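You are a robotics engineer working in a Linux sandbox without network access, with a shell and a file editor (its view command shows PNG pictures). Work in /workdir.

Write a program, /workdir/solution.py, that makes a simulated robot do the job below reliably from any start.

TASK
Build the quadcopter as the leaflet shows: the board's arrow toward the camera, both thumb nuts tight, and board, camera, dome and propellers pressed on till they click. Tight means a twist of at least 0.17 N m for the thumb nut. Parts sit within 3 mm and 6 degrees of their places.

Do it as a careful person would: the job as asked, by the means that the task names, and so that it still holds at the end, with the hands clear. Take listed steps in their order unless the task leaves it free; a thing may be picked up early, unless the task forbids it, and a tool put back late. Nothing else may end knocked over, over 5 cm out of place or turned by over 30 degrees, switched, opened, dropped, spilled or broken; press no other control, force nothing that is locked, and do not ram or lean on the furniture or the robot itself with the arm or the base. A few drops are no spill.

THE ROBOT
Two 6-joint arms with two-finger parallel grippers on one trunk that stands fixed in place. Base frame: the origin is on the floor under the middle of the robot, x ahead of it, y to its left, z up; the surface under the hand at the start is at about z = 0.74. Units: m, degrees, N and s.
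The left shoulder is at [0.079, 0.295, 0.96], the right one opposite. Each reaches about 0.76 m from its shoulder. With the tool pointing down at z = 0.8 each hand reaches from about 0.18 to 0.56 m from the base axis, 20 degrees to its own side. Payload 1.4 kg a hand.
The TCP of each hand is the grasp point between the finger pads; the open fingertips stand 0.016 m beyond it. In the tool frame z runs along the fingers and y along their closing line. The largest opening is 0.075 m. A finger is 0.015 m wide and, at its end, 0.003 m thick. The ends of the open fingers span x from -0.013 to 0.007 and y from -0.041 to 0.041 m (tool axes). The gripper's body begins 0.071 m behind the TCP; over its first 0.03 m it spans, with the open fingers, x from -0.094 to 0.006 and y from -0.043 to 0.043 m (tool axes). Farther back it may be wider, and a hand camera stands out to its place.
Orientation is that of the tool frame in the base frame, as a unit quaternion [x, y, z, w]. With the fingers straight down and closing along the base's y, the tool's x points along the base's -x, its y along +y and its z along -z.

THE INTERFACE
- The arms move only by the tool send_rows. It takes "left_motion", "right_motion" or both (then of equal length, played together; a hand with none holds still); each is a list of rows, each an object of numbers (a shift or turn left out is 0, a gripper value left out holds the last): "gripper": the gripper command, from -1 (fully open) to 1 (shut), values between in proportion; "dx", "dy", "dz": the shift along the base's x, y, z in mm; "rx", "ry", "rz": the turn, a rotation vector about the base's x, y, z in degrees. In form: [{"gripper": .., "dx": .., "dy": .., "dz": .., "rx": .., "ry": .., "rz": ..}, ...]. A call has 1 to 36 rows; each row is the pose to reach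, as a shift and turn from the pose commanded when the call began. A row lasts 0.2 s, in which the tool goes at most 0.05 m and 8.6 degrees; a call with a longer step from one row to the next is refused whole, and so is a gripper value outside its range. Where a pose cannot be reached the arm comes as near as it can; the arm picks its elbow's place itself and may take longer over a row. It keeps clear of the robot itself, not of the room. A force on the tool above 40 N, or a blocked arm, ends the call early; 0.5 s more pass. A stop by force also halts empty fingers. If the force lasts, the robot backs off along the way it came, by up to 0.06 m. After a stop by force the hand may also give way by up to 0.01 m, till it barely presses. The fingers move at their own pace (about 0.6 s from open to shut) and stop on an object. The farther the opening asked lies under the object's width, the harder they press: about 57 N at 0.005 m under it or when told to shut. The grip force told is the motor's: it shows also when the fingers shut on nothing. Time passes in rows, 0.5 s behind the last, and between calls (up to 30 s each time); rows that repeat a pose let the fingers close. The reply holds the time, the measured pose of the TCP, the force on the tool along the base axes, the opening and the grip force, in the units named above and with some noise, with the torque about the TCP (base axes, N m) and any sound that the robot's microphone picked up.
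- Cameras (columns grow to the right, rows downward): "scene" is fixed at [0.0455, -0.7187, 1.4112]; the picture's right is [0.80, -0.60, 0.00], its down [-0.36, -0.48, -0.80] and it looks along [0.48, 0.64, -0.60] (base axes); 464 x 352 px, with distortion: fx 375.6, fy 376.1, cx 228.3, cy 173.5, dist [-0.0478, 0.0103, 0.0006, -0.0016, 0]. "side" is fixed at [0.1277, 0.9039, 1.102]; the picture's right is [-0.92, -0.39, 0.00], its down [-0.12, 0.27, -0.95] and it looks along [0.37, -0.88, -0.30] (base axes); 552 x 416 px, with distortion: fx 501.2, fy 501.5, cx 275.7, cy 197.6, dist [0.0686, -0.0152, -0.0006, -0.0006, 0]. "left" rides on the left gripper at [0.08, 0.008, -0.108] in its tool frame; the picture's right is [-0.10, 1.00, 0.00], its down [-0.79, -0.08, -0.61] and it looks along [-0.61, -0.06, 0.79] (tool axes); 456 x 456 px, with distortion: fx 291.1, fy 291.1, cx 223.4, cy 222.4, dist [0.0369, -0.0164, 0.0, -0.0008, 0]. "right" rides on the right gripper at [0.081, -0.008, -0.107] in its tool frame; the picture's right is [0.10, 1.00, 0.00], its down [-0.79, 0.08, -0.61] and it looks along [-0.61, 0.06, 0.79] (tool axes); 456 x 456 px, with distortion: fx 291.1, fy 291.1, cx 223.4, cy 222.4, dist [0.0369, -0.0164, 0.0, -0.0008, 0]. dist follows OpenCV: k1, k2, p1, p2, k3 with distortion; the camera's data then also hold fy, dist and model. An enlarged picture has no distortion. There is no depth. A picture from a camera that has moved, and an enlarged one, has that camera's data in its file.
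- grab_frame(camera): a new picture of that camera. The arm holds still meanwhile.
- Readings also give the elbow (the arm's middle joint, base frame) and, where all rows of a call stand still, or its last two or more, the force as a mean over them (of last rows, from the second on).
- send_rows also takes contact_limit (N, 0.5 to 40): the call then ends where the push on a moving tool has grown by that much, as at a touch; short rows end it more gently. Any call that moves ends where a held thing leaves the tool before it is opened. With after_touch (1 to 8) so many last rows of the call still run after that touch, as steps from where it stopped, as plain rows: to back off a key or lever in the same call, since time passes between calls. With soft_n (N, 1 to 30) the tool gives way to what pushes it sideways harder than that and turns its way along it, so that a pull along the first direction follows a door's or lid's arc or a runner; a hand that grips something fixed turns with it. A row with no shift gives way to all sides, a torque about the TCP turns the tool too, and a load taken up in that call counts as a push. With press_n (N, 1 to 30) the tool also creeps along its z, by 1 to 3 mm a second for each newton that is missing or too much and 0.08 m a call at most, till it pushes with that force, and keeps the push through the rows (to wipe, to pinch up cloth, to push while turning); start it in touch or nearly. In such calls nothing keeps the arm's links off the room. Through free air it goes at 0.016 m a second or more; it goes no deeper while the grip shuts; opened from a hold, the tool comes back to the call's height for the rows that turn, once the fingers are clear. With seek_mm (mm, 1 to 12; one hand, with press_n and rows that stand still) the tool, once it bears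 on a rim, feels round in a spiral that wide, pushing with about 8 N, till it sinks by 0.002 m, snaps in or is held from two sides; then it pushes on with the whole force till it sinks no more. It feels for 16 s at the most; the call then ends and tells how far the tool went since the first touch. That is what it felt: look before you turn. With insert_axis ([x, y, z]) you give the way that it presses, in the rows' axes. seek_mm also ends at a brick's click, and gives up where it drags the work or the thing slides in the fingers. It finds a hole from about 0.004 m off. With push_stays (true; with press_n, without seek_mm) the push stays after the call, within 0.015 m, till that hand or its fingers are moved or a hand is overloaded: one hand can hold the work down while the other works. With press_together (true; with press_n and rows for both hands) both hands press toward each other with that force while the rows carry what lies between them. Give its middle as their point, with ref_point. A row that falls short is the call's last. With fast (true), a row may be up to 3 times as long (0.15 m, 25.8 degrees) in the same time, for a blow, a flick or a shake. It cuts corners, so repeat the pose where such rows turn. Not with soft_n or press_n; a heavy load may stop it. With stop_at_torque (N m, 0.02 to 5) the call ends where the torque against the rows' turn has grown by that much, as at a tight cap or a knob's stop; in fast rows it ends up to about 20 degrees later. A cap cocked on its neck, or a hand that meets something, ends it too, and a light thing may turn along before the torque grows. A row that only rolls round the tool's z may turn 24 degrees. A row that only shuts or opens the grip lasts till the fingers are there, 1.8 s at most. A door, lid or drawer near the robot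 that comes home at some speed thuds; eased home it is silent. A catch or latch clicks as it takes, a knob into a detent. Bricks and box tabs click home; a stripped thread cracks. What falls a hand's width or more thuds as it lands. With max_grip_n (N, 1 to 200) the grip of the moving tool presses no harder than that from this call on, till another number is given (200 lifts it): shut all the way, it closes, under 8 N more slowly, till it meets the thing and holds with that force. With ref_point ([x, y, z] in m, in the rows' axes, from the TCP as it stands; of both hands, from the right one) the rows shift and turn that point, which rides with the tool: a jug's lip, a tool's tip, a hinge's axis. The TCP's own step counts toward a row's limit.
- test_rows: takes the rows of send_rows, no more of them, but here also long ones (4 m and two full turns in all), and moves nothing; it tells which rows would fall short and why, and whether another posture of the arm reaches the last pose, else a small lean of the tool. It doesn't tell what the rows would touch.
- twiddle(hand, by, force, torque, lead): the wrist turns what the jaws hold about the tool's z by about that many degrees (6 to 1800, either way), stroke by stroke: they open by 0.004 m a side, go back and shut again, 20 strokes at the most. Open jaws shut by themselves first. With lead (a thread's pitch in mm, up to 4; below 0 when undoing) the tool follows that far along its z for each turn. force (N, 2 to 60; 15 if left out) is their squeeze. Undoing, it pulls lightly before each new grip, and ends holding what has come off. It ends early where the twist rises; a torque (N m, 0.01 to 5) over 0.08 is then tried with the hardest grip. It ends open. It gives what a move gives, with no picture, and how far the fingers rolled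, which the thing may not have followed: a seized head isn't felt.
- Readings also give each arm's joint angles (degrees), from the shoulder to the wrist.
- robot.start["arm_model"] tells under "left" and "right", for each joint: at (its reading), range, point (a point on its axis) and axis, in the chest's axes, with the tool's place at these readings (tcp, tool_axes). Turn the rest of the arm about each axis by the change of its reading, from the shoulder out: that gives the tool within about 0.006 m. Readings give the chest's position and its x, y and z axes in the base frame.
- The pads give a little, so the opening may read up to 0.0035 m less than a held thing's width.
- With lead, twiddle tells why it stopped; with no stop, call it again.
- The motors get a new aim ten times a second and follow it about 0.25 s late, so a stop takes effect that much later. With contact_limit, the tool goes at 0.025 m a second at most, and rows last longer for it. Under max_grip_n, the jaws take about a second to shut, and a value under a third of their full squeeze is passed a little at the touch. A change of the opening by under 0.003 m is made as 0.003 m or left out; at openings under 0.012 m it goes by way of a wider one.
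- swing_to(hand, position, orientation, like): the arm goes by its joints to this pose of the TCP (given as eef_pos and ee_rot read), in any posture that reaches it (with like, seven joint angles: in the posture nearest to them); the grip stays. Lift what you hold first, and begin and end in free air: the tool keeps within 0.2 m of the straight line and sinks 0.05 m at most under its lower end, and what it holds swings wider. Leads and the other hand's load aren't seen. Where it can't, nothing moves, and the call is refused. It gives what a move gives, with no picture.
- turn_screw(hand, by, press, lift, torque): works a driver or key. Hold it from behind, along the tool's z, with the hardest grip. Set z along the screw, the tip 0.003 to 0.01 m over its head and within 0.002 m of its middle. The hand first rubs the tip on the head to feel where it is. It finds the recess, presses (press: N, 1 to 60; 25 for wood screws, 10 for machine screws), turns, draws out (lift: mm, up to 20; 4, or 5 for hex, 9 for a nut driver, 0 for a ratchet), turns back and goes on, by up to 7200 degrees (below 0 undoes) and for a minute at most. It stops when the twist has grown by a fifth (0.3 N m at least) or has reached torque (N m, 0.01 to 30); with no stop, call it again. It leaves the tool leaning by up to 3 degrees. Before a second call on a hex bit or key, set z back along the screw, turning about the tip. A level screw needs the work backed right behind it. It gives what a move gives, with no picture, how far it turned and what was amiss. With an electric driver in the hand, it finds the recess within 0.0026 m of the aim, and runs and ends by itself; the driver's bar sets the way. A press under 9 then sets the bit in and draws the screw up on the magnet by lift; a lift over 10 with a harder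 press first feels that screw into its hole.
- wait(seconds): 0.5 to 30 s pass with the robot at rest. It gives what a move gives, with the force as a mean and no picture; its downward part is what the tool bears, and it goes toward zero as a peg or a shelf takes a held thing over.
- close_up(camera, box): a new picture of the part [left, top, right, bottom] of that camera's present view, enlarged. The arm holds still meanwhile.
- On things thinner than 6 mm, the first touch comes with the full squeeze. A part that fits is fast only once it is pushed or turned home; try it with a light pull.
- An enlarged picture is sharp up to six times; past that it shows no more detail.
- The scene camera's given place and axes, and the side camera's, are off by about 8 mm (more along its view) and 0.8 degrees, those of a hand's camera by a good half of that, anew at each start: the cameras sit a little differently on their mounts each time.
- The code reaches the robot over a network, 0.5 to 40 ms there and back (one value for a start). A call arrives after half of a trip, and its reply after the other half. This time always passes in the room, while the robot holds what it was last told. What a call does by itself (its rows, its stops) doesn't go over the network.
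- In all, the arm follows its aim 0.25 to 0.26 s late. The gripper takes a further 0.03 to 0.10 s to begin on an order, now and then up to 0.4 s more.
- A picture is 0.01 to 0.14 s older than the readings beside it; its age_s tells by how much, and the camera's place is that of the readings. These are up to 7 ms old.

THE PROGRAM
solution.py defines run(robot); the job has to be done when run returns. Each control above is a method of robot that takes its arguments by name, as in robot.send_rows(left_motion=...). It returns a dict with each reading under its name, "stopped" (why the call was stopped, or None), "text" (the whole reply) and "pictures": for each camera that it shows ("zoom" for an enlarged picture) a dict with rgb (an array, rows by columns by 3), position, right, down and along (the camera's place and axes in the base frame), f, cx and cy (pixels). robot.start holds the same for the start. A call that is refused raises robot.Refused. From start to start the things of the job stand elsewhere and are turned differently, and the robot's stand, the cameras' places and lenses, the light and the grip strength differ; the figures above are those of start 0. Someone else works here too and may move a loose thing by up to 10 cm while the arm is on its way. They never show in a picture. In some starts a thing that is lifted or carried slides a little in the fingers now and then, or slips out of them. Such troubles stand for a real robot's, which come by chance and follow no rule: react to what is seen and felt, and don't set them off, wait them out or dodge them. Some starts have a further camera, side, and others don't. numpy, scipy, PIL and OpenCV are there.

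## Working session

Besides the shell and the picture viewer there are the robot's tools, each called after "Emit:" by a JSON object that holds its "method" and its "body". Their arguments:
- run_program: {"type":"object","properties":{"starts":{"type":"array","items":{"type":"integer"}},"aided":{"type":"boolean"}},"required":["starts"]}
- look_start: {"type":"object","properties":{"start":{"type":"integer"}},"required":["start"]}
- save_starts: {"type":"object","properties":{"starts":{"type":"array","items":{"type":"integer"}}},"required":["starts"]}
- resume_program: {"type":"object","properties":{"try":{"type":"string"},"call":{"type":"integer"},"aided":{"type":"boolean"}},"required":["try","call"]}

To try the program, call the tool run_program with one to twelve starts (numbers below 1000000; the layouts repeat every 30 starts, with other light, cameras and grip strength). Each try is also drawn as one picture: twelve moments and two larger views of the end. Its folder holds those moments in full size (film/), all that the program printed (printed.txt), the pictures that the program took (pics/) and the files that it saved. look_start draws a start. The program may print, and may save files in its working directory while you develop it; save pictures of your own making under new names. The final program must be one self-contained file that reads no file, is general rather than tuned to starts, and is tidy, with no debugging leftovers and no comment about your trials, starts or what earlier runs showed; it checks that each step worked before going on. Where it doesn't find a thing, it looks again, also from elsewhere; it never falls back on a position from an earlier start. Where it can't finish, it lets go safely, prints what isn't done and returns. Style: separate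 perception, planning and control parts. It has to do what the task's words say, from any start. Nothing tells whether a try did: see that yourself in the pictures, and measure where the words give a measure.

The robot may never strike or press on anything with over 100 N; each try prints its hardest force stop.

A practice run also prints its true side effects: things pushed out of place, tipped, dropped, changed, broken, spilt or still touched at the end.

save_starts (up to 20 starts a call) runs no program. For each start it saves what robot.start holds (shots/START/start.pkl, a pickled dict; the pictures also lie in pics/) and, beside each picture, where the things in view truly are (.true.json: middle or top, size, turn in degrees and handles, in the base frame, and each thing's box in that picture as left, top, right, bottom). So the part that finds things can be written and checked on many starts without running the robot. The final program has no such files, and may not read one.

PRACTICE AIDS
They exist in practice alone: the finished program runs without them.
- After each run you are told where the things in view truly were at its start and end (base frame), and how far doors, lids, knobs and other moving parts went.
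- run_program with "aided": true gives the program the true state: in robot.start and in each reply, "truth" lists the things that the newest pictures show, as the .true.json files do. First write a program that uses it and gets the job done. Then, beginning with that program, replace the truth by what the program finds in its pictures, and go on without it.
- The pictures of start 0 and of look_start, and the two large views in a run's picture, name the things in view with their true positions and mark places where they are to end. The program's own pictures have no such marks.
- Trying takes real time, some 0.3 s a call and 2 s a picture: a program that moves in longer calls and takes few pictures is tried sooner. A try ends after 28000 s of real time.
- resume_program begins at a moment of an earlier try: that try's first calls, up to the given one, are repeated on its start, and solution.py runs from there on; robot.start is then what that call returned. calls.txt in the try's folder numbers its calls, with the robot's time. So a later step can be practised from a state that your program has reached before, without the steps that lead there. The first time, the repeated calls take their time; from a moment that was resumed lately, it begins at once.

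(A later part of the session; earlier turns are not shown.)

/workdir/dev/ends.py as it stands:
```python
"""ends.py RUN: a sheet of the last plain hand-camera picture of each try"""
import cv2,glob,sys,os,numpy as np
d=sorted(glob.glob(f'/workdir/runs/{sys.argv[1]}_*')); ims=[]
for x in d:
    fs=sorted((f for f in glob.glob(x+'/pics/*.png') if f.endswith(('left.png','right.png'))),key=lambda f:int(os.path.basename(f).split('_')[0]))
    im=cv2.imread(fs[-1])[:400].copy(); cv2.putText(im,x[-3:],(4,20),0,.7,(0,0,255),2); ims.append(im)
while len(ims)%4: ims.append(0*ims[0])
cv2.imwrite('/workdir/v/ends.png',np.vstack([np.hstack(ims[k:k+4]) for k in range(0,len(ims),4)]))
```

Emit:
{"method": "run_program", "body": {"starts": [332,333,334,335,336,337,338,339,340,341,342,343]}}

```text
start 332: the program ran to its end; ended at 1406 s after 1313 calls; force stops 0; side effects: none; picture: runs/077_start332/film.png
truly, at the start (base frame, m): quadcopter hub middle [0.361, 0.173, 0.773], turned -72.0 degrees; motor arm middle [0.359, -0.213, 0.765], turned 0.0 degrees; rotor guard middle [0.585, -0.192, 0.754], turned -90.0 degrees; motor arm middle [0.357, 0.314, 0.765], turned 17.0 degrees; rotor guard middle [0.605, 0.209, 0.754], turned 61.0 degrees; motor arm middle [0.52, 0.059, 0.765], turned 134.0 degrees; rotor guard middle [0.596, 0.359, 0.754], turned 101.0 degrees; motor arm middle [0.323, -0.337, 0.765], turned -21.0 degrees; rotor guard middle [0.718, -0.258, 0.754], turned -157.0 degrees; top plate middle [0.499, -0.079, 0.748], turned -21.0 degrees; flight battery middle [0.642, -0.072, 0.755], turned -178.0 degrees; kit propeller middle [0.459, -0.339, 0.748], turned 20.0 degrees; kit propeller middle [0.414, 0.38, 0.748], turned 4.0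 degrees; kit propeller middle [0.439, 0.431, 0.748], turned 0.0 degrees; kit propeller middle [0.55, -0.318, 0.748], turned 82.0 degrees; control board middle [0.304, 0.427, 0.745], turned -86.0 degrees
truly, at the end (base frame, m): quadcopter hub middle [0.377, 0.039, 0.773], turned -92.0 degrees; motor arm middle [0.315, -0.019, 0.766], turned -137.0 degrees; rotor guard middle [0.466, -0.056, 0.778], turned -47.0 degrees; motor arm middle [0.319, 0.101, 0.766], turned 133.0 degrees; rotor guard middle [0.473, 0.128, 0.778], turned 43.0 degrees; motor arm middle [0.439, 0.097, 0.766], turned 43.0 degrees; rotor guard middle [0.282, -0.049, 0.778], turned -137.0 degrees; motor arm middle [0.435, -0.023, 0.766], turned -47.0 degrees; rotor guard middle [0.289, 0.134, 0.778], turned 133.0 degrees; top plate middle [0.376, 0.039, 0.772], turned 88.0 degrees; flight battery middle [0.376, 0.039, 0.783], turned 88.0 degrees; kit propeller middle [0.291, -0.041, 0.791], turned 42.0 degrees; kit propeller middle [0.297, 0.125, 0.791], turned -46.0 degrees; kit propeller middle [0.463, 0.119, 0.791], turned 42.0 degrees; kit propeller middle [0.458, -0.047, 0.791], turned -46.0 degrees; control board middle [0.377, 0.039, 0.756], turned -92.0 degrees

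start 333: the program ran to its end; ended at 1297 s after 1316 calls; force stops 0; side effects: none; picture: runs/077_start333/film.png
truly, at the start (base frame, m): quadcopter hub middle [0.482, 0.038, 0.773], turned -95.0 degrees; motor arm middle [0.373, -0.203, 0.765], turned 152.0 degrees; rotor guard middle [0.66, -0.21, 0.754], turned -93.0 degrees; motor arm middle [0.401, 0.292, 0.765], turned 92.0 degrees; rotor guard middle [0.579, 0.253, 0.754], turned 64.0 degrees; motor arm middle [0.47, 0.287, 0.765], turned 90.0 degrees; rotor guard middle [0.617, 0.398, 0.754], turned 84.0 degrees; motor arm middle [0.476, -0.225, 0.765], turned -78.0 degrees; rotor guard middle [0.62, -0.355, 0.754], turned 42.0 degrees; top plate middle [0.49, -0.1, 0.748], turned 0.0 degrees; flight battery middle [0.444, 0.192, 0.755], turned -78.0 degrees; kit propeller middle [0.341, -0.346, 0.748], turned -38.0 degrees; kit propeller middle [0.446, 0.414, 0.748], turned 17.0 degrees; kit propeller middle [0.336, 0.266, 0.748], turned 83.0 degrees; kit propeller middle [0.474, -0.367, 0.748], turned 8.0 degrees; control board middle [0.364, 0.012, 0.745], turned 148.0 degrees
truly, at the end (base frame, m): quadcopter hub middle [0.365, -0.004, 0.773], turned -91.0 degrees; motor arm middle [0.304, -0.063, 0.766], turned -137.0 degrees; rotor guard middle [0.455, -0.098, 0.778], turned -46.0 degrees; motor arm middle [0.307, 0.058, 0.766], turned 132.0 degrees; rotor guard middle [0.46, 0.085, 0.778], turned 43.0 degrees; motor arm middle [0.427, 0.054, 0.766], turned 43.0 degrees; rotor guard middle [0.278, 0.091, 0.778], turned 132.0 degrees; motor arm middle [0.424, -0.066, 0.766], turned -46.0 degrees; rotor guard middle [0.272, -0.093, 0.778], turned -137.0 degrees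; top plate middle [0.364, -0.005, 0.772], turned -91.0 degrees; flight battery middle [0.365, -0.005, 0.783], turned -91.0 degrees; kit propeller middle [0.28, -0.085, 0.791], turned -138.0 degrees; kit propeller middle [0.285, 0.082, 0.791], turned -47.0 degrees; kit propeller middle [0.451, 0.077, 0.791], turned 42.0 degrees; kit propeller middle [0.447, -0.09, 0.791], turned -45.0 degrees; control board middle [0.365, -0.004, 0.756], turned -92.0 degrees

start 334: the program ran to its end; ended at 1277 s after 1302 calls; force stops 0; side effects: none; picture: runs/077_start334/film.png
truly, at the start (base frame, m): quadcopter hub middle [0.484, 0.092, 0.773], turned -91.0 degrees; motor arm middle [0.356, -0.156, 0.765], turned -66.0 degrees; rotor guard middle [0.626, -0.115, 0.754], turned -83.0 degrees; motor arm middle [0.366, 0.393, 0.765], turned 95.0 degrees; rotor guard middle [0.616, 0.289, 0.754], turned 7.0 degrees; motor arm middle [0.485, 0.35, 0.765], turned 91.0 degrees; rotor guard middle [0.589, 0.429, 0.754], turned 87.0 degrees; motor arm middle [0.461, -0.166, 0.765], turned -89.0 degrees; rotor guard middle [0.683, -0.257, 0.754], turned -97.0 degrees; top plate middle [0.49, -0.05, 0.748], turned 0.0 degrees; flight battery middle [0.498, 0.224, 0.755], turned 27.0 degrees; kit propeller middle [0.333, -0.282, 0.748], turned 122.0 degrees; kit propeller middle [0.365, 0.258, 0.748], turned -89.0 degrees; kit propeller middle [0.465, 0.474, 0.748], turned -6.0 degrees; kit propeller middle [0.529, -0.234, 0.748], turned 116.0 degrees; control board middle [0.424, 0.252, 0.745], turned -78.0 degrees
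truly, at the end (base frame, m): quadcopter hub middle [0.379, 0.003, 0.773], turned -96.0 degrees; motor arm middle [0.312, -0.05, 0.766], turned -142.0 degrees; rotor guard middle [0.278, -0.078, 0.778], turned -141.0 degrees; motor arm middle [0.326, 0.07, 0.766], turned 128.0 degrees; rotor guard middle [0.299, 0.105, 0.778], turned 128.0 degrees; motor arm middle [0.446, 0.056, 0.766], turned 39.0 degrees; rotor guard middle [0.481, 0.083, 0.778], turned 38.0 degrees; motor arm middle [0.432, -0.063, 0.766], turned -51.0 degrees; rotor guard middle [0.46, -0.098, 0.778], turned -51.0 degrees; top plate middle [0.379, 0.002, 0.772], turned -97.0 degrees; flight battery middle [0.379, 0.002, 0.783], turned 84.0 degrees; kit propeller middle [0.287, -0.071, 0.791], turned 38.0 degrees; kit propeller middle [0.306, 0.095, 0.791], turned -51.0 degrees; kit propeller middle [0.471, 0.076, 0.791], turned 37.0 degrees; kit propeller middle [0.452, -0.089, 0.791], turned -51.0 degrees; control board middle [0.379, 0.003, 0.756], turned -97.0 degrees
Setback: the yellow guard is not held as it should be.

start 335: the program ran to its end; ended at 1276 s after 1293 calls; force stops 0; side effects: none; picture: runs/077_start335/film.png
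truly, at the start (base frame, m): quadcopter hub middle [0.45, -0.015, 0.773], turned -90.0 degrees; motor arm middle [0.314, -0.292, 0.765], turned -125.0 degrees; rotor guard middle [0.539, -0.169, 0.754], turned -147.0 degrees; motor arm middle [0.293, 0.314, 0.765], turned -8.0 degrees; rotor guard middle [0.59, 0.215, 0.754], turned 85.0 degrees; motor arm middle [0.375, 0.138, 0.765], turned -61.0 degrees; rotor guard middle [0.546, 0.347, 0.754], turned 77.0 degrees; motor arm middle [0.418, -0.284, 0.765], turned -97.0 degrees; rotor guard middle [0.576, -0.386, 0.754], turned -92.0 degrees; top plate middle [0.295, 0.001, 0.748], turned 9.0 degrees; flight battery middle [0.577, 0.084, 0.755], turned -49.0 degrees; kit propeller middle [0.534, -0.288, 0.748], turned 10.0 degrees; kit propeller middle [0.423, 0.352, 0.748], turned -73.0 degrees; kit propeller middle [0.302, 0.378, 0.748], turned -169.0 degrees; kit propeller middle [0.308, -0.163, 0.748], turned 179.0 degrees; control board middle [0.255, 0.216, 0.745], turned 9.0 degrees
truly, at the end (base frame, m): quadcopter hub middle [0.352, 0.023, 0.773], turned -93.0 degrees; motor arm middle [0.289, -0.034, 0.766], turned -138.0 degrees; rotor guard middle [0.439, -0.073, 0.778], turned -47.0 degrees; motor arm middle [0.296, 0.086, 0.766], turned 131.0 degrees; rotor guard middle [0.267, 0.12, 0.778], turned 131.0 degrees; motor arm middle [0.416, 0.079, 0.766], turned 42.0 degrees; rotor guard middle [0.449, 0.11, 0.778], turned 42.0 degrees; motor arm middle [0.409, -0.04, 0.766], turned -47.0 degrees; rotor guard middle [0.255, -0.064, 0.778], turned -138.0 degrees; top plate middle [0.353, 0.022, 0.772], turned -93.0 degrees; flight battery middle [0.352, 0.021, 0.783], turned -93.0 degrees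; kit propeller middle [0.265, -0.056, 0.791], turned 40.0 degrees; kit propeller middle [0.275, 0.111, 0.791], turned -48.0 degrees; kit propeller middle [0.44, 0.101, 0.791], turned -139.0 degrees; kit propeller middle [0.431, -0.064, 0.791], turned 134.0 degrees; control board middle [0.352, 0.023, 0.756], turned -93.0 degrees
Setback: something is in the way of the left hand.

start 336: the program ran to its end; ended at 1411 s after 1379 calls; force stops 0; side effects: none; picture: runs/077_start336/film.png
truly, at the start (base frame, m): quadcopter hub middle [0.477, -0.106, 0.773], turned -90.0 degrees; motor arm middle [0.32, -0.23, 0.765], turned -109.0 degrees; rotor guard middle [0.629, -0.321, 0.754], turned 166.0 degrees; motor arm middle [0.32, 0.235, 0.765], turned 3.0 degrees; rotor guard middle [0.632, 0.088, 0.754], turned 96.0 degrees; motor arm middle [0.429, 0.138, 0.765], turned 93.0 degrees; rotor guard middle [0.651, 0.241, 0.754], turned -4.0 degrees; motor arm middle [0.485, -0.363, 0.765], turned -89.0 degrees; rotor guard middle [0.732, -0.5, 0.754], turned 149.0 degrees; top plate middle [0.479, -0.238, 0.748], turned -2.0 degrees; flight battery middle [0.468, 0.023, 0.755], turned -110.0 degrees; kit propeller middle [0.359, -0.459, 0.748], turned 14.0 degrees; kit propeller middle [0.34, 0.093, 0.748], turned 136.0 degrees; kit propeller middle [0.488, 0.265, 0.748], turned 16.0 degrees; kit propeller middle [0.326, -0.346, 0.748], turned -30.0 degrees; control board middle [0.662, -0.114, 0.745], turned 158.0 degrees
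truly, at the end (base frame, m): quadcopter hub middle [0.37, -0.002, 0.773], turned -89.0 degrees; motor arm middle [0.311, -0.062, 0.766], turned -134.0 degrees; rotor guard middle [0.28, -0.094, 0.778], turned -135.0 degrees; motor arm middle [0.309, 0.058, 0.766], turned 135.0 degrees; rotor guard middle [0.461, 0.092, 0.778], turned 46.0 degrees; motor arm middle [0.43, 0.06, 0.766], turned 46.0 degrees; rotor guard middle [0.464, -0.091, 0.778], turned -43.0 degrees; motor arm middle [0.431, -0.06, 0.766], turned -44.0 degrees; rotor guard middle [0.278, 0.09, 0.778], turned 135.0 degrees; top plate middle [0.371, -0.001, 0.772], turned -89.0 degrees; flight battery middle [0.371, -0.001, 0.783], turned -89.0 degrees; kit propeller middle [0.288, -0.086, 0.791], turned 45.0 degrees; kit propeller middle [0.286, 0.081, 0.791], turned 136.0 degrees; kit propeller middle [0.452, 0.084, 0.791], turned 45.0 degrees; kit propeller middle [0.455, -0.083, 0.791], turned -43.0 degrees; control board middle [0.37, -0.002, 0.756], turned -90.0 degrees
Setback: the red camera is not where it was.
Setback: the red camera does not click.

start 337: the program ran to its end; ended at 1377 s after 1385 calls; force stops 0; side effects: none; picture: runs/077_start337/film.png
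truly, at the start (base frame, m): quadcopter hub middle [0.516, 0.001, 0.773], turned -3.0 degrees; motor arm middle [0.344, -0.304, 0.765], turned 28.0 degrees; rotor guard middle [0.584, -0.249, 0.754], turned -88.0 degrees; motor arm middle [0.4, 0.151, 0.765], turned 104.0 degrees; rotor guard middle [0.618, 0.225, 0.754], turned 93.0 degrees; motor arm middle [0.479, 0.231, 0.765], turned 94.0 degrees; rotor guard middle [0.599, 0.338, 0.754], turned 89.0 degrees; motor arm middle [0.468, -0.265, 0.765], turned -85.0 degrees; rotor guard middle [0.542, -0.411, 0.754], turned 69.0 degrees; top plate middle [0.501, -0.148, 0.748], turned 0.0 degrees; flight battery middle [0.665, 0.088, 0.755], turned -172.0 degrees; kit propeller middle [0.355, -0.39, 0.748], turned 160.0 degrees; kit propeller middle [0.365, 0.301, 0.748], turned -156.0 degrees; kit propeller middle [0.468, 0.357, 0.748], turned -3.0 degrees; kit propeller middle [0.769, -0.384, 0.748], turned -99.0 degrees; control board middle [0.372, 0.055, 0.745], turned 71.0 degrees
truly, at the end (base frame, m): quadcopter hub middle [0.365, -0.027, 0.773], turned -93.0 degrees; motor arm middle [0.302, -0.084, 0.766], turned -138.0 degrees; rotor guard middle [0.451, -0.124, 0.778], turned -48.0 degrees; motor arm middle [0.308, 0.037, 0.766], turned 132.0 degrees; rotor guard middle [0.462, 0.059, 0.778], turned 42.0 degrees; motor arm middle [0.429, 0.03, 0.766], turned 42.0 degrees; rotor guard middle [0.269, -0.113, 0.778], turned -139.0 degrees; motor arm middle [0.422, -0.09, 0.766], turned -48.0 degrees; rotor guard middle [0.279, 0.07, 0.778], turned 132.0 degrees; top plate middle [0.365, -0.028, 0.772], turned -93.0 degrees; flight battery middle [0.364, -0.027, 0.783], turned -93.0 degrees;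 kit propeller middle [0.278, -0.105, 0.791], turned -139.0 degrees; kit propeller middle [0.287, 0.061, 0.791], turned 133.0 degrees; kit propeller middle [0.453, 0.052, 0.791], turned 41.0 degrees; kit propeller middle [0.443, -0.115, 0.791], turned 132.0 degrees; control board middle [0.365, -0.027, 0.756], turned -93.0 degrees
Setback: the blue prop did not come along.
Setback: the white arm is not where it was.
Setback: the left hand was stopped on its way.
Setback: the white dome is not held as it should be.

start 338: the program ran to its end; ended at 1369 s after 1344 calls; force stops 0; side effects: none; picture: runs/077_start338/film.png
truly, at the start (base frame, m): quadcopter hub middle [0.49, 0.254, 0.773], turned -99.0 degrees; motor arm middle [0.293, 0.083, 0.765], turned 84.0 degrees; rotor guard middle [0.585, 0.008, 0.754], turned -90.0 degrees; motor arm middle [0.336, 0.21, 0.765], turned -173.0 degrees; rotor guard middle [0.555, 0.47, 0.754], turned 96.0 degrees; motor arm middle [0.416, 0.542, 0.765], turned -102.0 degrees; rotor guard middle [0.57, 0.591, 0.754], turned 85.0 degrees; motor arm middle [0.443, -0.041, 0.765], turned 76.0 degrees; rotor guard middle [0.604, -0.121, 0.754], turned 5.0 degrees; top plate middle [0.457, 0.098, 0.748], turned 2.0 degrees; flight battery middle [0.612, 0.202, 0.755], turned -2.0 degrees; kit propeller middle [0.327, -0.101, 0.748], turned 177.0 degrees; kit propeller middle [0.338, 0.411, 0.748], turned -24.0 degrees; kit propeller middle [0.388, 0.634, 0.748], turned -6.0 degrees; kit propeller middle [0.484, -0.147, 0.748], turned 27.0 degrees; control board middle [0.424, 0.399, 0.745], turned -6.0 degrees
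truly, at the end (base frame, m): quadcopter hub middle [0.371, 0.021, 0.773], turned -92.0 degrees; motor arm middle [0.313, 0.083, 0.766], turned 132.0 degrees; rotor guard middle [0.283, 0.116, 0.778], turned 133.0 degrees; motor arm middle [0.309, -0.037, 0.766], turned -137.0 degrees; rotor guard middle [0.466, 0.108, 0.778], turned 43.0 degrees; motor arm middle [0.429, -0.042, 0.766], turned -47.0 degrees; rotor guard middle [0.459, -0.074, 0.778], turned -47.0 degrees; motor arm middle [0.434, 0.078, 0.766], turned 43.0 degrees; rotor guard middle [0.275, -0.067, 0.778], turned -139.0 degrees; top plate middle [0.371, 0.02, 0.772], turned 88.0 degrees; flight battery middle [0.371, 0.021, 0.783], turned 88.0 degrees; kit propeller middle [0.458, 0.1, 0.791], turned -138.0 degrees; kit propeller middle [0.291, 0.107, 0.791], turned -47.0 degrees; kit propeller middle [0.284, -0.059, 0.791], turned 40.0 degrees; kit propeller middle [0.451, -0.066, 0.791], turned 133.0 degrees; control board middle [0.371, 0.021, 0.756], turned -92.0 degrees
Setback: the purple nut is not where it was.

start 339: the program ran to its end; ended at 1228 s after 1248 calls; force stops 1, the hardest at 40 N; side effects: none; picture: runs/077_start339/film.png
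truly, at the start (base frame, m): quadcopter hub middle [0.497, 0.059, 0.773], turned -106.0 degrees; motor arm middle [0.33, -0.231, 0.765], turned 43.0 degrees; rotor guard middle [0.668, -0.179, 0.754], turned -71.0 degrees; motor arm middle [0.407, 0.241, 0.765], turned 82.0 degrees; rotor guard middle [0.599, 0.27, 0.754], turned 76.0 degrees; motor arm middle [0.484, 0.22, 0.765], turned 93.0 degrees; rotor guard middle [0.578, 0.392, 0.754], turned 90.0 degrees; motor arm middle [0.48, -0.25, 0.765], turned -100.0 degrees; rotor guard middle [0.72, -0.324, 0.754], turned 166.0 degrees; top plate middle [0.511, -0.093, 0.748], turned -6.0 degrees; flight battery middle [0.34, 0.098, 0.755], turned -56.0 degrees; kit propeller middle [0.379, -0.365, 0.748], turned 178.0 degrees; kit propeller middle [0.302, 0.265, 0.748], turned 172.0 degrees; kit propeller middle [0.339, 0.429, 0.748], turned 1.0 degrees; kit propeller middle [0.418, -0.278, 0.748], turned 92.0 degrees; control board middle [0.299, 0.347, 0.745], turned 104.0 degrees
truly, at the end (base frame, m): quadcopter hub middle [0.361, 0.0, 0.773], turned -90.0 degrees; motor arm middle [0.301, -0.06, 0.766], turned -135.0 degrees; rotor guard middle [0.453, -0.091, 0.778], turned -44.0 degrees; motor arm middle [0.301, 0.061, 0.766], turned 134.0 degrees; rotor guard middle [0.268, -0.091, 0.778], turned -135.0 degrees; motor arm middle [0.422, 0.06, 0.766], turned 44.0 degrees; rotor guard middle [0.454, 0.091, 0.778], turned 44.0 degrees; motor arm middle [0.421, -0.06, 0.765], turned -45.0 degrees; rotor guard middle [0.27, 0.092, 0.778], turned 134.0 degrees; top plate middle [0.361, 0.0, 0.772], turned -90.0 degrees; flight battery middle [0.362, 0.0, 0.783], turned -90.0 degrees; kit propeller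 middle [0.277, -0.083, 0.791], turned -136.0 degrees; kit propeller middle [0.278, 0.084, 0.791], turned 135.0 degrees; kit propeller middle [0.445, 0.083, 0.791], turned 43.0 degrees; kit propeller middle [0.444, -0.083, 0.791], turned -44.0 degrees; control board middle [0.361, 0.0, 0.756], turned -91.0 degrees

start 340: the program ran to its end; ended at 1335 s after 1347 calls; force stops 0; side effects: none; picture: runs/077_start340/film.png
truly, at the start (base frame, m): quadcopter hub middle [0.45, -0.015, 0.773], turned -90.0 degrees; motor arm middle [0.388, -0.265, 0.765], turned -90.0 degrees; rotor guard middle [0.513, -0.261, 0.754], turned -94.0 degrees; motor arm middle [0.286, 0.252, 0.765], turned -28.0 degrees; rotor guard middle [0.576, 0.17, 0.754], turned 110.0 degrees; motor arm middle [0.425, 0.237, 0.765], turned 90.0 degrees; rotor guard middle [0.572, 0.343, 0.754], turned -92.0 degrees; motor arm middle [0.414, -0.388, 0.765], turned 1.0 degrees; rotor guard middle [0.572, -0.381, 0.754], turned -87.0 degrees; top plate middle [0.455, -0.15, 0.748], turned 1.0 degrees; flight battery middle [0.614, 0.028, 0.755], turned -80.0 degrees; kit propeller middle [0.594, -0.118, 0.748], turned 74.0 degrees; kit propeller middle [0.27, 0.023, 0.748], turned -177.0 degrees; kit propeller middle [0.393, 0.33, 0.748], turned 10.0 degrees; kit propeller middle [0.272, -0.275, 0.748], turned -118.0 degrees; control board middle [0.284, -0.183, 0.745], turned 144.0 degrees
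truly, at the end (base frame, m): quadcopter hub middle [0.362, -0.018, 0.773], turned -95.0 degrees; motor arm middle [0.297, -0.072, 0.766], turned -140.0 degrees; rotor guard middle [0.262, -0.101, 0.778], turned -140.0 degrees; motor arm middle [0.307, 0.047, 0.766], turned 130.0 degrees; rotor guard middle [0.278, 0.081, 0.778], turned 130.0 degrees; motor arm middle [0.427, 0.036, 0.766], turned 40.0 degrees; rotor guard middle [0.461, 0.065, 0.778], turned 39.0 degrees; motor arm middle [0.416, -0.083, 0.766], turned -51.0 degrees; rotor guard middle [0.445, -0.117, 0.778], turned -51.0 degrees; top plate middle [0.362, -0.018, 0.772], turned -95.0 degrees; flight battery middle [0.362, -0.019, 0.783], turned -95.0 degrees; kit propeller middle [0.272, -0.093, 0.791], turned 39.0 degrees; kit propeller middle [0.286, 0.072, 0.791], turned 131.0 degrees; kit propeller middle [0.452, 0.057, 0.791], turned 39.0 degrees; kit propeller middle [0.437, -0.108, 0.791], turned 130.0 degrees; control board middle [0.362, -0.018, 0.756], turned -95.0 degrees

start 341: the program ran to its end; ended at 1336 s after 1345 calls; force stops 0; side effects: none; picture: runs/077_start341/film.png
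truly, at the start (base frame, m): quadcopter hub middle [0.467, -0.115, 0.773], turned -90.0 degrees; motor arm middle [0.269, -0.342, 0.765], turned -40.0 degrees; rotor guard middle [0.543, -0.354, 0.754], turned -87.0 degrees; motor arm middle [0.39, 0.107, 0.765], turned -179.0 degrees; rotor guard middle [0.577, 0.102, 0.754], turned -156.0 degrees; motor arm middle [0.266, 0.141, 0.765], turned 55.0 degrees; rotor guard middle [0.573, 0.24, 0.754], turned 97.0 degrees; motor arm middle [0.429, -0.377, 0.765], turned -77.0 degrees; rotor guard middle [0.553, -0.475, 0.754], turned -94.0 degrees; top plate middle [0.44, -0.25, 0.748], turned 0.0 degrees; flight battery middle [0.272, -0.215, 0.755], turned 159.0 degrees; kit propeller middle [0.311, -0.437, 0.748], turned -14.0 degrees; kit propeller middle [0.361, 0.002, 0.748], turned 166.0 degrees; kit propeller middle [0.472, 0.077, 0.748], turned -90.0 degrees; kit propeller middle [0.411, -0.503, 0.748], turned 7.0 degrees; control board middle [0.385, 0.226, 0.745], turned 156.0 degrees
truly, at the end (base frame, m): quadcopter hub middle [0.36, 0.02, 0.773], turned -94.0 degrees; motor arm middle [0.296, -0.036, 0.766], turned -139.0 degrees; rotor guard middle [0.445, -0.079, 0.778], turned -50.0 degrees; motor arm middle [0.305, 0.084, 0.766], turned 131.0 degrees; rotor guard middle [0.262, -0.065, 0.778], turned -139.0 degrees; motor arm middle [0.425, 0.075, 0.766], turned 41.0 degrees; rotor guard middle [0.458, 0.104, 0.778], turned 41.0 degrees; motor arm middle [0.416, -0.045, 0.766], turned -50.0 degrees; rotor guard middle [0.275, 0.117, 0.778], turned 131.0 degrees; top plate middle [0.36, 0.02, 0.772], turned -95.0 degrees; flight battery middle [0.359, 0.02, 0.783], turned 86.0 degrees; kit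 propeller middle [0.271, -0.057, 0.791], turned 40.0 degrees; kit propeller middle [0.283, 0.108, 0.791], turned 132.0 degrees; kit propeller middle [0.449, 0.096, 0.791], turned 40.0 degrees; kit propeller middle [0.437, -0.07, 0.791], turned -50.0 degrees; control board middle [0.36, 0.02, 0.756], turned -94.0 degrees
Setback: the right hand was stopped.

start 342: the program ran to its end; ended at 1357 s after 1353 calls; force stops 0; side effects: none; picture: runs/077_start342/film.png
truly, at the start (base frame, m): quadcopter hub middle [0.5, 0.035, 0.773], turned -90.0 degrees; motor arm middle [0.321, -0.16, 0.765], turned -117.0 degrees; rotor guard middle [0.609, -0.171, 0.754], turned -92.0 degrees; motor arm middle [0.458, 0.304, 0.765], turned -71.0 degrees; rotor guard middle [0.607, 0.203, 0.754], turned 105.0 degrees; motor arm middle [0.353, 0.409, 0.765], turned 9.0 degrees; rotor guard middle [0.579, 0.341, 0.754], turned 105.0 degrees; motor arm middle [0.437, -0.257, 0.765], turned 137.0 degrees; rotor guard middle [0.652, -0.346, 0.754], turned 141.0 degrees; top plate middle [0.465, -0.096, 0.748], turned -1.0 degrees; flight battery middle [0.288, 0.029, 0.755], turned -153.0 degrees; kit propeller middle [0.356, -0.023, 0.748], turned -90.0 degrees; kit propeller middle [0.458, 0.189, 0.748], turned -138.0 degrees; kit propeller middle [0.321, 0.309, 0.748], turned 60.0 degrees; kit propeller middle [0.437, -0.35, 0.748], turned 8.0 degrees; control board middle [0.37, 0.096, 0.745], turned -137.0 degrees
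truly, at the end (base frame, m): quadcopter hub middle [0.367, -0.034, 0.773], turned -93.0 degrees; motor arm middle [0.304, -0.091, 0.766], turned -137.0 degrees; rotor guard middle [0.454, -0.13, 0.778], turned -47.0 degrees; motor arm middle [0.31, 0.029, 0.766], turned 132.0 degrees; rotor guard middle [0.281, 0.062, 0.778], turned 131.0 degrees; motor arm middle [0.43, 0.023, 0.766], turned 42.0 degrees; rotor guard middle [0.463, 0.052, 0.778], turned 41.0 degrees; motor arm middle [0.424, -0.097, 0.766], turned -48.0 degrees; rotor guard middle [0.271, -0.122, 0.778], turned -137.0 degrees; top plate middle [0.367, -0.035, 0.772], turned -94.0 degrees; flight battery middle [0.366, -0.035, 0.783], turned -94.0 degrees; kit propeller middle [0.28, -0.114, 0.791], turned -138.0 degrees; kit propeller middle [0.289, 0.054, 0.791], turned 132.0 degrees; kit propeller middle [0.454, 0.045, 0.791], turned 41.0 degrees; kit propeller middle [0.446, -0.121, 0.791], turned -47.0 degrees; control board middle [0.367, -0.034, 0.756], turned -94.0 degrees

start 343: the program ran to its end; ended at 1346 s after 1344 calls; force stops 0; side effects: none; picture: runs/077_start343/film.png
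truly, at the start (base frame, m): quadcopter hub middle [0.533, 0.03, 0.773], turned -92.0 degrees; motor arm middle [0.32, -0.214, 0.765], turned 142.0 degrees; rotor guard middle [0.632, -0.156, 0.754], turned -85.0 degrees; motor arm middle [0.366, 0.087, 0.765], turned 47.0 degrees; rotor guard middle [0.596, 0.194, 0.754], turned 71.0 degrees; motor arm middle [0.46, 0.3, 0.765], turned -132.0 degrees; rotor guard middle [0.703, 0.355, 0.754], turned 90.0 degrees; motor arm middle [0.441, -0.24, 0.765], turned -97.0 degrees; rotor guard middle [0.583, -0.289, 0.754], turned -70.0 degrees; top plate middle [0.459, -0.12, 0.748], turned -3.0 degrees; flight battery middle [0.331, 0.336, 0.755], turned 5.0 degrees; kit propeller middle [0.356, -0.334, 0.748], turned 99.0 degrees; kit propeller middle [0.546, 0.411, 0.748], turned 12.0 degrees; kit propeller middle [0.324, 0.422, 0.748], turned -178.0 degrees; kit propeller middle [0.446, -0.361, 0.748], turned 9.0 degrees; control board middle [0.435, 0.209, 0.745], turned -91.0 degrees
truly, at the end (base frame, m): quadcopter hub middle [0.367, 0.005, 0.773], turned -93.0 degrees; motor arm middle [0.304, -0.052, 0.766], turned -138.0 degrees; rotor guard middle [0.271, -0.081, 0.778], turned -138.0 degrees; motor arm middle [0.31, 0.068, 0.766], turned 132.0 degrees; rotor guard middle [0.464, 0.091, 0.778], turned 40.0 degrees; motor arm middle [0.43, 0.062, 0.766], turned 41.0 degrees; rotor guard middle [0.28, 0.101, 0.778], turned 132.0 degrees; motor arm middle [0.424, -0.058, 0.766], turned -48.0 degrees; rotor guard middle [0.454, -0.091, 0.778], turned -48.0 degrees; top plate middle [0.367, 0.005, 0.772], turned -93.0 degrees; flight battery middle [0.367, 0.005, 0.783], turned -93.0 degrees; kit propeller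 middle [0.279, -0.074, 0.791], turned 41.0 degrees; kit propeller middle [0.288, 0.092, 0.791], turned -47.0 degrees; kit propeller middle [0.455, 0.084, 0.791], turned -140.0 degrees; kit propeller middle [0.446, -0.082, 0.791], turned -47.0 degrees; control board middle [0.367, 0.005, 0.756], turned -93.0 degrees
Setback: the blue prop is not held as it should be.
```

```bash
cd /workdir && cmp solution.py /tmp/solution_077.py && echo same && python3 dev/ends.py 077 && cat dev/meas.py && cat > /tmp/end77.py <<'E'
import numpy as np
D={
332:([377,39,-92],[[315,-19],[319,101],[439,97],[435,-23]],[[466,-56],[473,128],[282,-49],[289,134]],[[291,-41],[297,125],[463,119],[458,-47]]),
333:([365,-4,-91],[[304,-63],[307,58],[427,54],[424,-66]],[[455,-98],[460,85],[278,91],[272,-93]],[[280,-85],[285,82],[451,77],[447,-90]]),
334:([379,3,-96],[[312,-50],[326,70],[446,56],[432,-63]],[[278,-78],[299,105],[481,83],[460,-98]],[[287,-71],[306,95],[471,76],[452,-89]]),
335:([352,23,-93],[[289,-34],[296,86],[416,79],[409,-40]],[[439,-73],[267,120],[449,110],[255,-64]],[[265,-56],[275,111],[440,101],[431,-64]]),
336:([370,-2,-89],[[311,-62],[309,58],[430,60],[431,-60]],[[280,-94],[461,92],[464,-91],[278,90]],[[288,-86],[286,81],[452,84],[455,-83]]),
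337:([365,-27,-93],[[302,-84],[308,37],[429,30],[422,-90]],[[451,-124],[462,59],[269,-113],[279,70]],[[278,-105],[287,61],[453,52],[443,-115]]),
338:([371,21,-92],[[313,83],[309,-37],[429,-42],[434,78]],[[283,116],[466,108],[459,-74],[275,-67]],[[458,100],[291,107],[284,-59],[451,-66]]),
339:([361,0,-90],[[301,-60],[301,61],[422,60],[421,-60]],[[453,-91],[268,-91],[454,91],[270,92]],[[277,-83],[278,84],[445,83],[444,-83]]),
340:([362,-18,-95],[[297,-72],[307,47],[427,36],[416,-83]],[[262,-101],[278,81],[461,65],[445,-117]],[[272,-93],[286,72],[452,57],[437,-108]]),
341:([360,20,-94],[[296,-36],[305,84],[425,75],[416,-45]],[[445,-79],[262,-65],[458,104],[275,117]],[[271,-57],[283,108],[449,96],[437,-70]]),
342:([367,-34,-93],[[304,-91],[310,29],[430,23],[424,-97]],[[454,-130],[281,62],[463,52],[271,-122]],[[280,-114],[289,54],[454,45],[446,-121]]),
343:([367,5,-93],[[304,-52],[310,68],[430,62],[424,-58]],[[271,-81],[464,91],[280,101],[454,-91]],[[279,-74],[288,92],[455,84],[446,-82]])}
u=lambda a:np.array([np.cos(np.radians(a)),np.sin(np.radians(a))])
for s,(h,A,G,P) in D.items():
    out=[]
    for k in (45,135,225,315):
        y=h[2]+k; n=np.array([-u(y)[1],u(y)[0]]); near=lambda L:min(L,key=lambda p:np.hypot(*(np.array(p[:2])-h[:2]-100*u(y))))
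        a,g,p=near(A),near(G),near(P); t=lambda q:(np.array(q[:2])-h[:2])@n
        out.append(f'a{t(a):+.1f} p{t(p):+.1f} g{t(g):+.1f}')
    print(s,' | '.join(out))
E
python3 /tmp/end77.py
```

```text
same
"""meas.py RUN x y yaw FIRST [LAST]: how far each motor stands aside of its place on the hub, from the wide pictures of any try"""
exec(open('/workdir/dev/lib.py').read())
run=sys.argv[1]; H=place(float(sys.argv[2])*MM,float(sys.argv[3])*MM,TABLE,float(sys.argv[4])); first=int(sys.argv[5]); last=int(sys.argv[6]) if len(sys.argv)>6 else 9999
pm=picmap(run); M=lambda k,c:Model(SOLIDS[k](c)); at=lambda x=0,y=0,z=0,yaw=0:place(x*MM,y*MM,z*MM,yaw)
base=M('hub','grey').joined([(M('camera','red'),at(0,SOCKET_AT,DECK))]+[(M('nut','purple'),at(s*STUD,0,PLATE)) for s in(-1,1)])
loose=[(M('plate','black'),at(0,0,BEAM))]; batt=(M('battery','teal'),at(0,0,PLATE))
seats={y:place(yaw=y)@at(REACH) for y in ARM_COLOURS}; guard=M('guard','yellow')
var={y:[M('arm',c),M('arm',c).joined([(guard,at(z=BEAM))])] for y,c in ARM_COLOURS.items()}
PIV=place(-69*MM); C=adjoint(PIV)@spread((.25,.25,.1),(.1,.1,3))@adjoint(PIV).T
white={}; mount={}
for n in('left','right'):
    white[n]=white_of(pic([f for c,f in pm.items() if f.endswith(n+'.json')][0])['rgb'])
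loc=dict(seats); has={y:0 for y in seats}; rows=[]
for c,f in pm.items():
    if not first<=c<=last or 'zoom' in f: continue
    n='left' if f.endswith('left.json') else 'right'; p=pic(f); v=View(p,white[n]); T=inv(camera_pose(p))@H
    if not(0.08<T[2,3]<0.33 and v.holds(v.pixels(T[:3,3]),-10)): continue
    told=np.array([[-.1,1,0],[-.79,-.08,-.61],[-.61,-.06,.79]] if n=='left' else [[.1,1,0],[-.79,.08,-.61],[-.61,.06,.79]]).T
    u,_,vt=np.linalg.svd(told); G=inv(pose(u@vt,(.08,.008*(1 if n=='left' else -1),-.108)))
    g=max(((gripper_model(o),shift_into_place(v,gripper_model(o),G,[],20)) for o in(0,.015,.025,.036,.046,.052,.075)),key=lambda x:x[1].score); gr=[(g[0],g[1].T)]
    def whole(): return base.joined(loose+[(var[y][has[y]],loc[y]) for y in seats])
    T=max((shift_into_place(v,whole(),T@place(yaw=a),gr,45) for a in(-6,-3,0,3,6)),key=lambda f:f.score).T
    T=refine([v],whole(),T,spread(6,4),gr,(12,8,5,3)).T
    for it in range(3):
        w=refine([v],whole(),T,spread(2,1),gr,(5,3)); T=w.T
        arms=[(var[y][has[y]],T@loc[y]) for y in seats]; ls=[(m,T@t) for m,t in loose]
        core=refine([v],base,T,spread((.5,.5,.1),(.1,.1,2)),gr+ls+arms,(4,3)); out=[]
        for k,y in enumerate(seats):
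            oth=gr+ls+[(base,core.T)]+arms[:k]+arms[k+1:]
            fs=[refine([v],m,T@loc[y],C,oth,(6,4,3),core.T@seats[y]) for m in var[y]]
            j=int(np.argmax([(x.score-.45)*x.count for x in fs])); a=fs[j]; ok=a.count>40 and a.score>.55 and w.score>.45
            if ok: has[y]=j; l=inv(core.T)@a.T; loc[y]=place(*l[:2,3],0,yaw_of(l))
            out.append((inv(core.T@seats[y])@a.T)[1,3]/MM if ok else np.nan)
        T=core.T
    if w.score>.45 and core.count>120 and core.score>.5:
        rows.append((c,*out)); 
        if os.environ.get('V'): print(c,n[0],f'{w.score:.2f} core {core.score:.2f} {core.count:.0f}',*[f'{o:+5.1f}{" g"[has[y]]}' if o==o else '    . ' for o,y in zip(out,seats)])
R=np.array(rows); import warnings; warnings.simplefilter('ignore')
for part in np.array_split(R,4): print(run,int(part[0,0]),int(part[-1,0]),np.nanmedian(part[:,1:],axis=0),np.isfinite(part[:,1:]).sum(axis=0))
332 a+0.1 p+0.6 g+0.3 | a+0.1 p-0.1 g-0.4 | a+0.1 p-0.1 g-0.4 | a+0.1 p-0.1 g-0.4
333 a-0.6 p-0.8 g-0.6 | a-1.3 p-1.5 g-2.0 | a-1.3 p-2.2 g-3.4 | a+0.1 p-0.8 g-0.6
334 a-0.3 p-1.2 g-0.6 | a-1.0 p-1.2 g-2.0 | a-1.0 p-1.2 g-2.0 | a-1.0 p-0.4 g-0.6
335 a+0.2 p+0.5 g+0.4 | a-1.2 p-0.9 g-0.3 | a-0.5 p-1.7 g-1.7 | a+0.2 p+0.5 g-0.3
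336 a+0.7 p+0.8 g+1.3 | a-0.1 p+0.8 g-0.2 | a-0.8 p-1.4 g-2.3 | a-0.8 p-0.6 g-0.8
337 a+0.2 p-0.9 g-1.0 | a-0.5 p-0.2 g-1.0 | a-0.5 p-0.9 g-1.0 | a+0.2 p-0.2 g-0.3
338 a-0.5 p-0.8 g-0.4 | a-1.3 p-1.6 g-1.2 | a+0.1 p-0.1 g-0.4 | a+0.1 p-0.8 g-1.1
339 a-0.0 p-0.0 g+0.7 | a-0.7 p-0.7 g-1.4 | a-0.7 p-0.7 g-0.7 | a+0.0 p-0.7 g-1.4
340 a-0.4 p-0.4 g-0.1 | a-0.4 p-0.4 g-0.1 | a+0.4 p+0.4 g+0.7 | a-0.4 p-0.4 g-0.7
341 a-0.4 p-0.9 g-0.8 | a-1.1 p-1.0 g-0.9 | a-0.5 p+0.4 g+0.5 | a+0.3 p-0.3 g-0.1
342 a+0.2 p+0.5 g+0.4 | a+0.2 p+0.5 g-0.3 | a+0.2 p-0.9 g-0.3 | a+0.2 p+1.2 g+1.2
343 a+0.2 p+0.5 g+0.4 | a+0.2 p-0.2 g-1.0 | a+0.2 p+0.5 g+0.4 | a+0.2 p-0.2 g-0.3
```

View /workdir/v/ends.png

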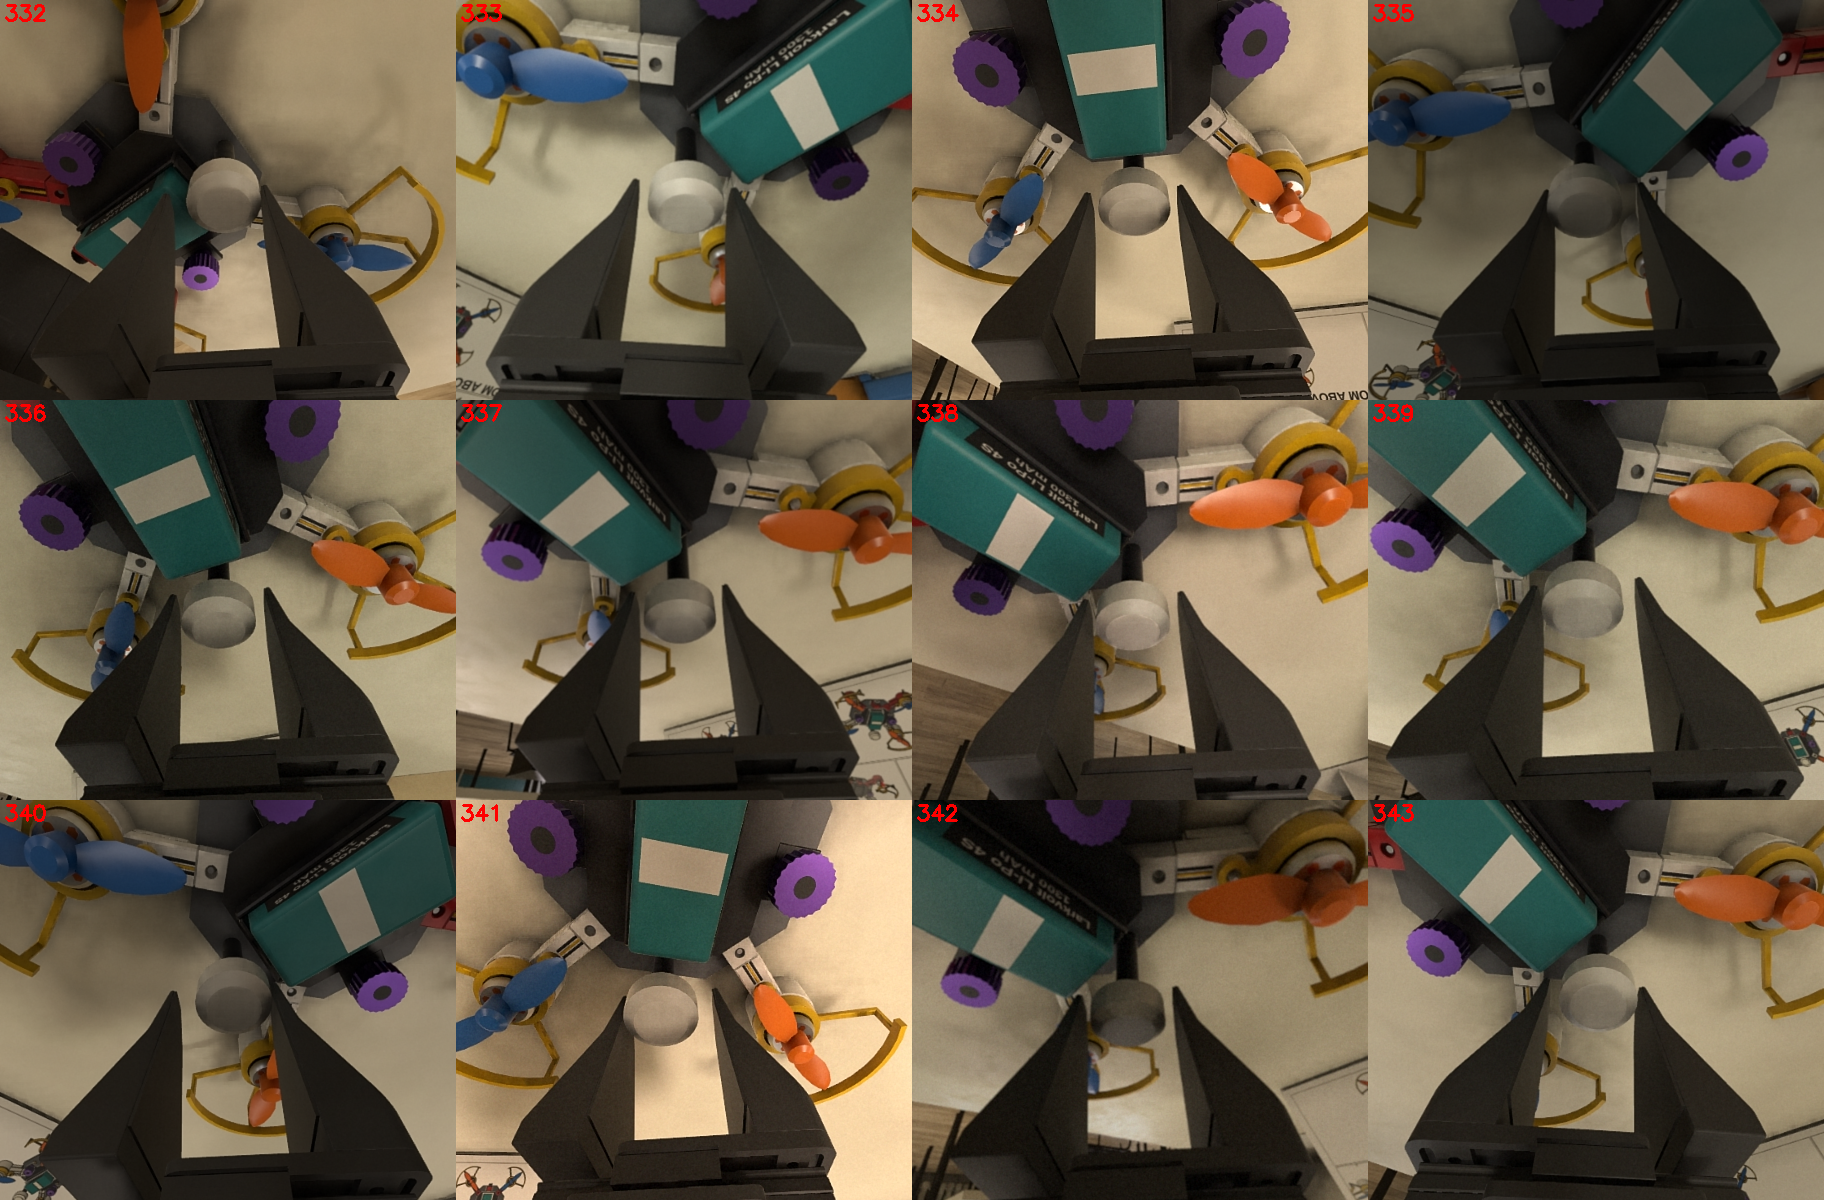

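```bash
cd /workdir && export OMP_NUM_THREADS=1; (python3 dev/meas.py 077_start333 365 -4 -91.4 950 > /tmp/m1.txt 2>&1 & python3 dev/meas.py 077_start336 370 -2 -89.4 1000 > /tmp/m2.txt 2>&1; wait); cat /tmp/m1.txt /tmp/m2.txt
```

```text
077_start333 1015 1065 [ 0.57 -2.8  -2.   -0.96] [1 3 3 4]
077_start333 1069 1128 [ 0.82 -1.58 -2.08  0.21] [2 1 3 2]
077_start333 1191 1207 [ 0.88 -0.75 -2.38  0.04] [3 3 3 3]
077_start333 1223 1276 [-0.02 -0.98 -2.16 -0.33] [3 3 1 1]
077_start336 1122 1135 [1.87  nan 0.01 0.22] [3 0 3 2]
077_start336 1170 1184 [ 0.11  0.27 -0.68  0.31] [3 3 2 3]
077_start336 1329 1342 [ 0.69  0.05   nan -0.5 ] [3 3 0 3]
077_start336 1358 1374 [0.55 0.03  nan  nan] [3 3 0 0]
```

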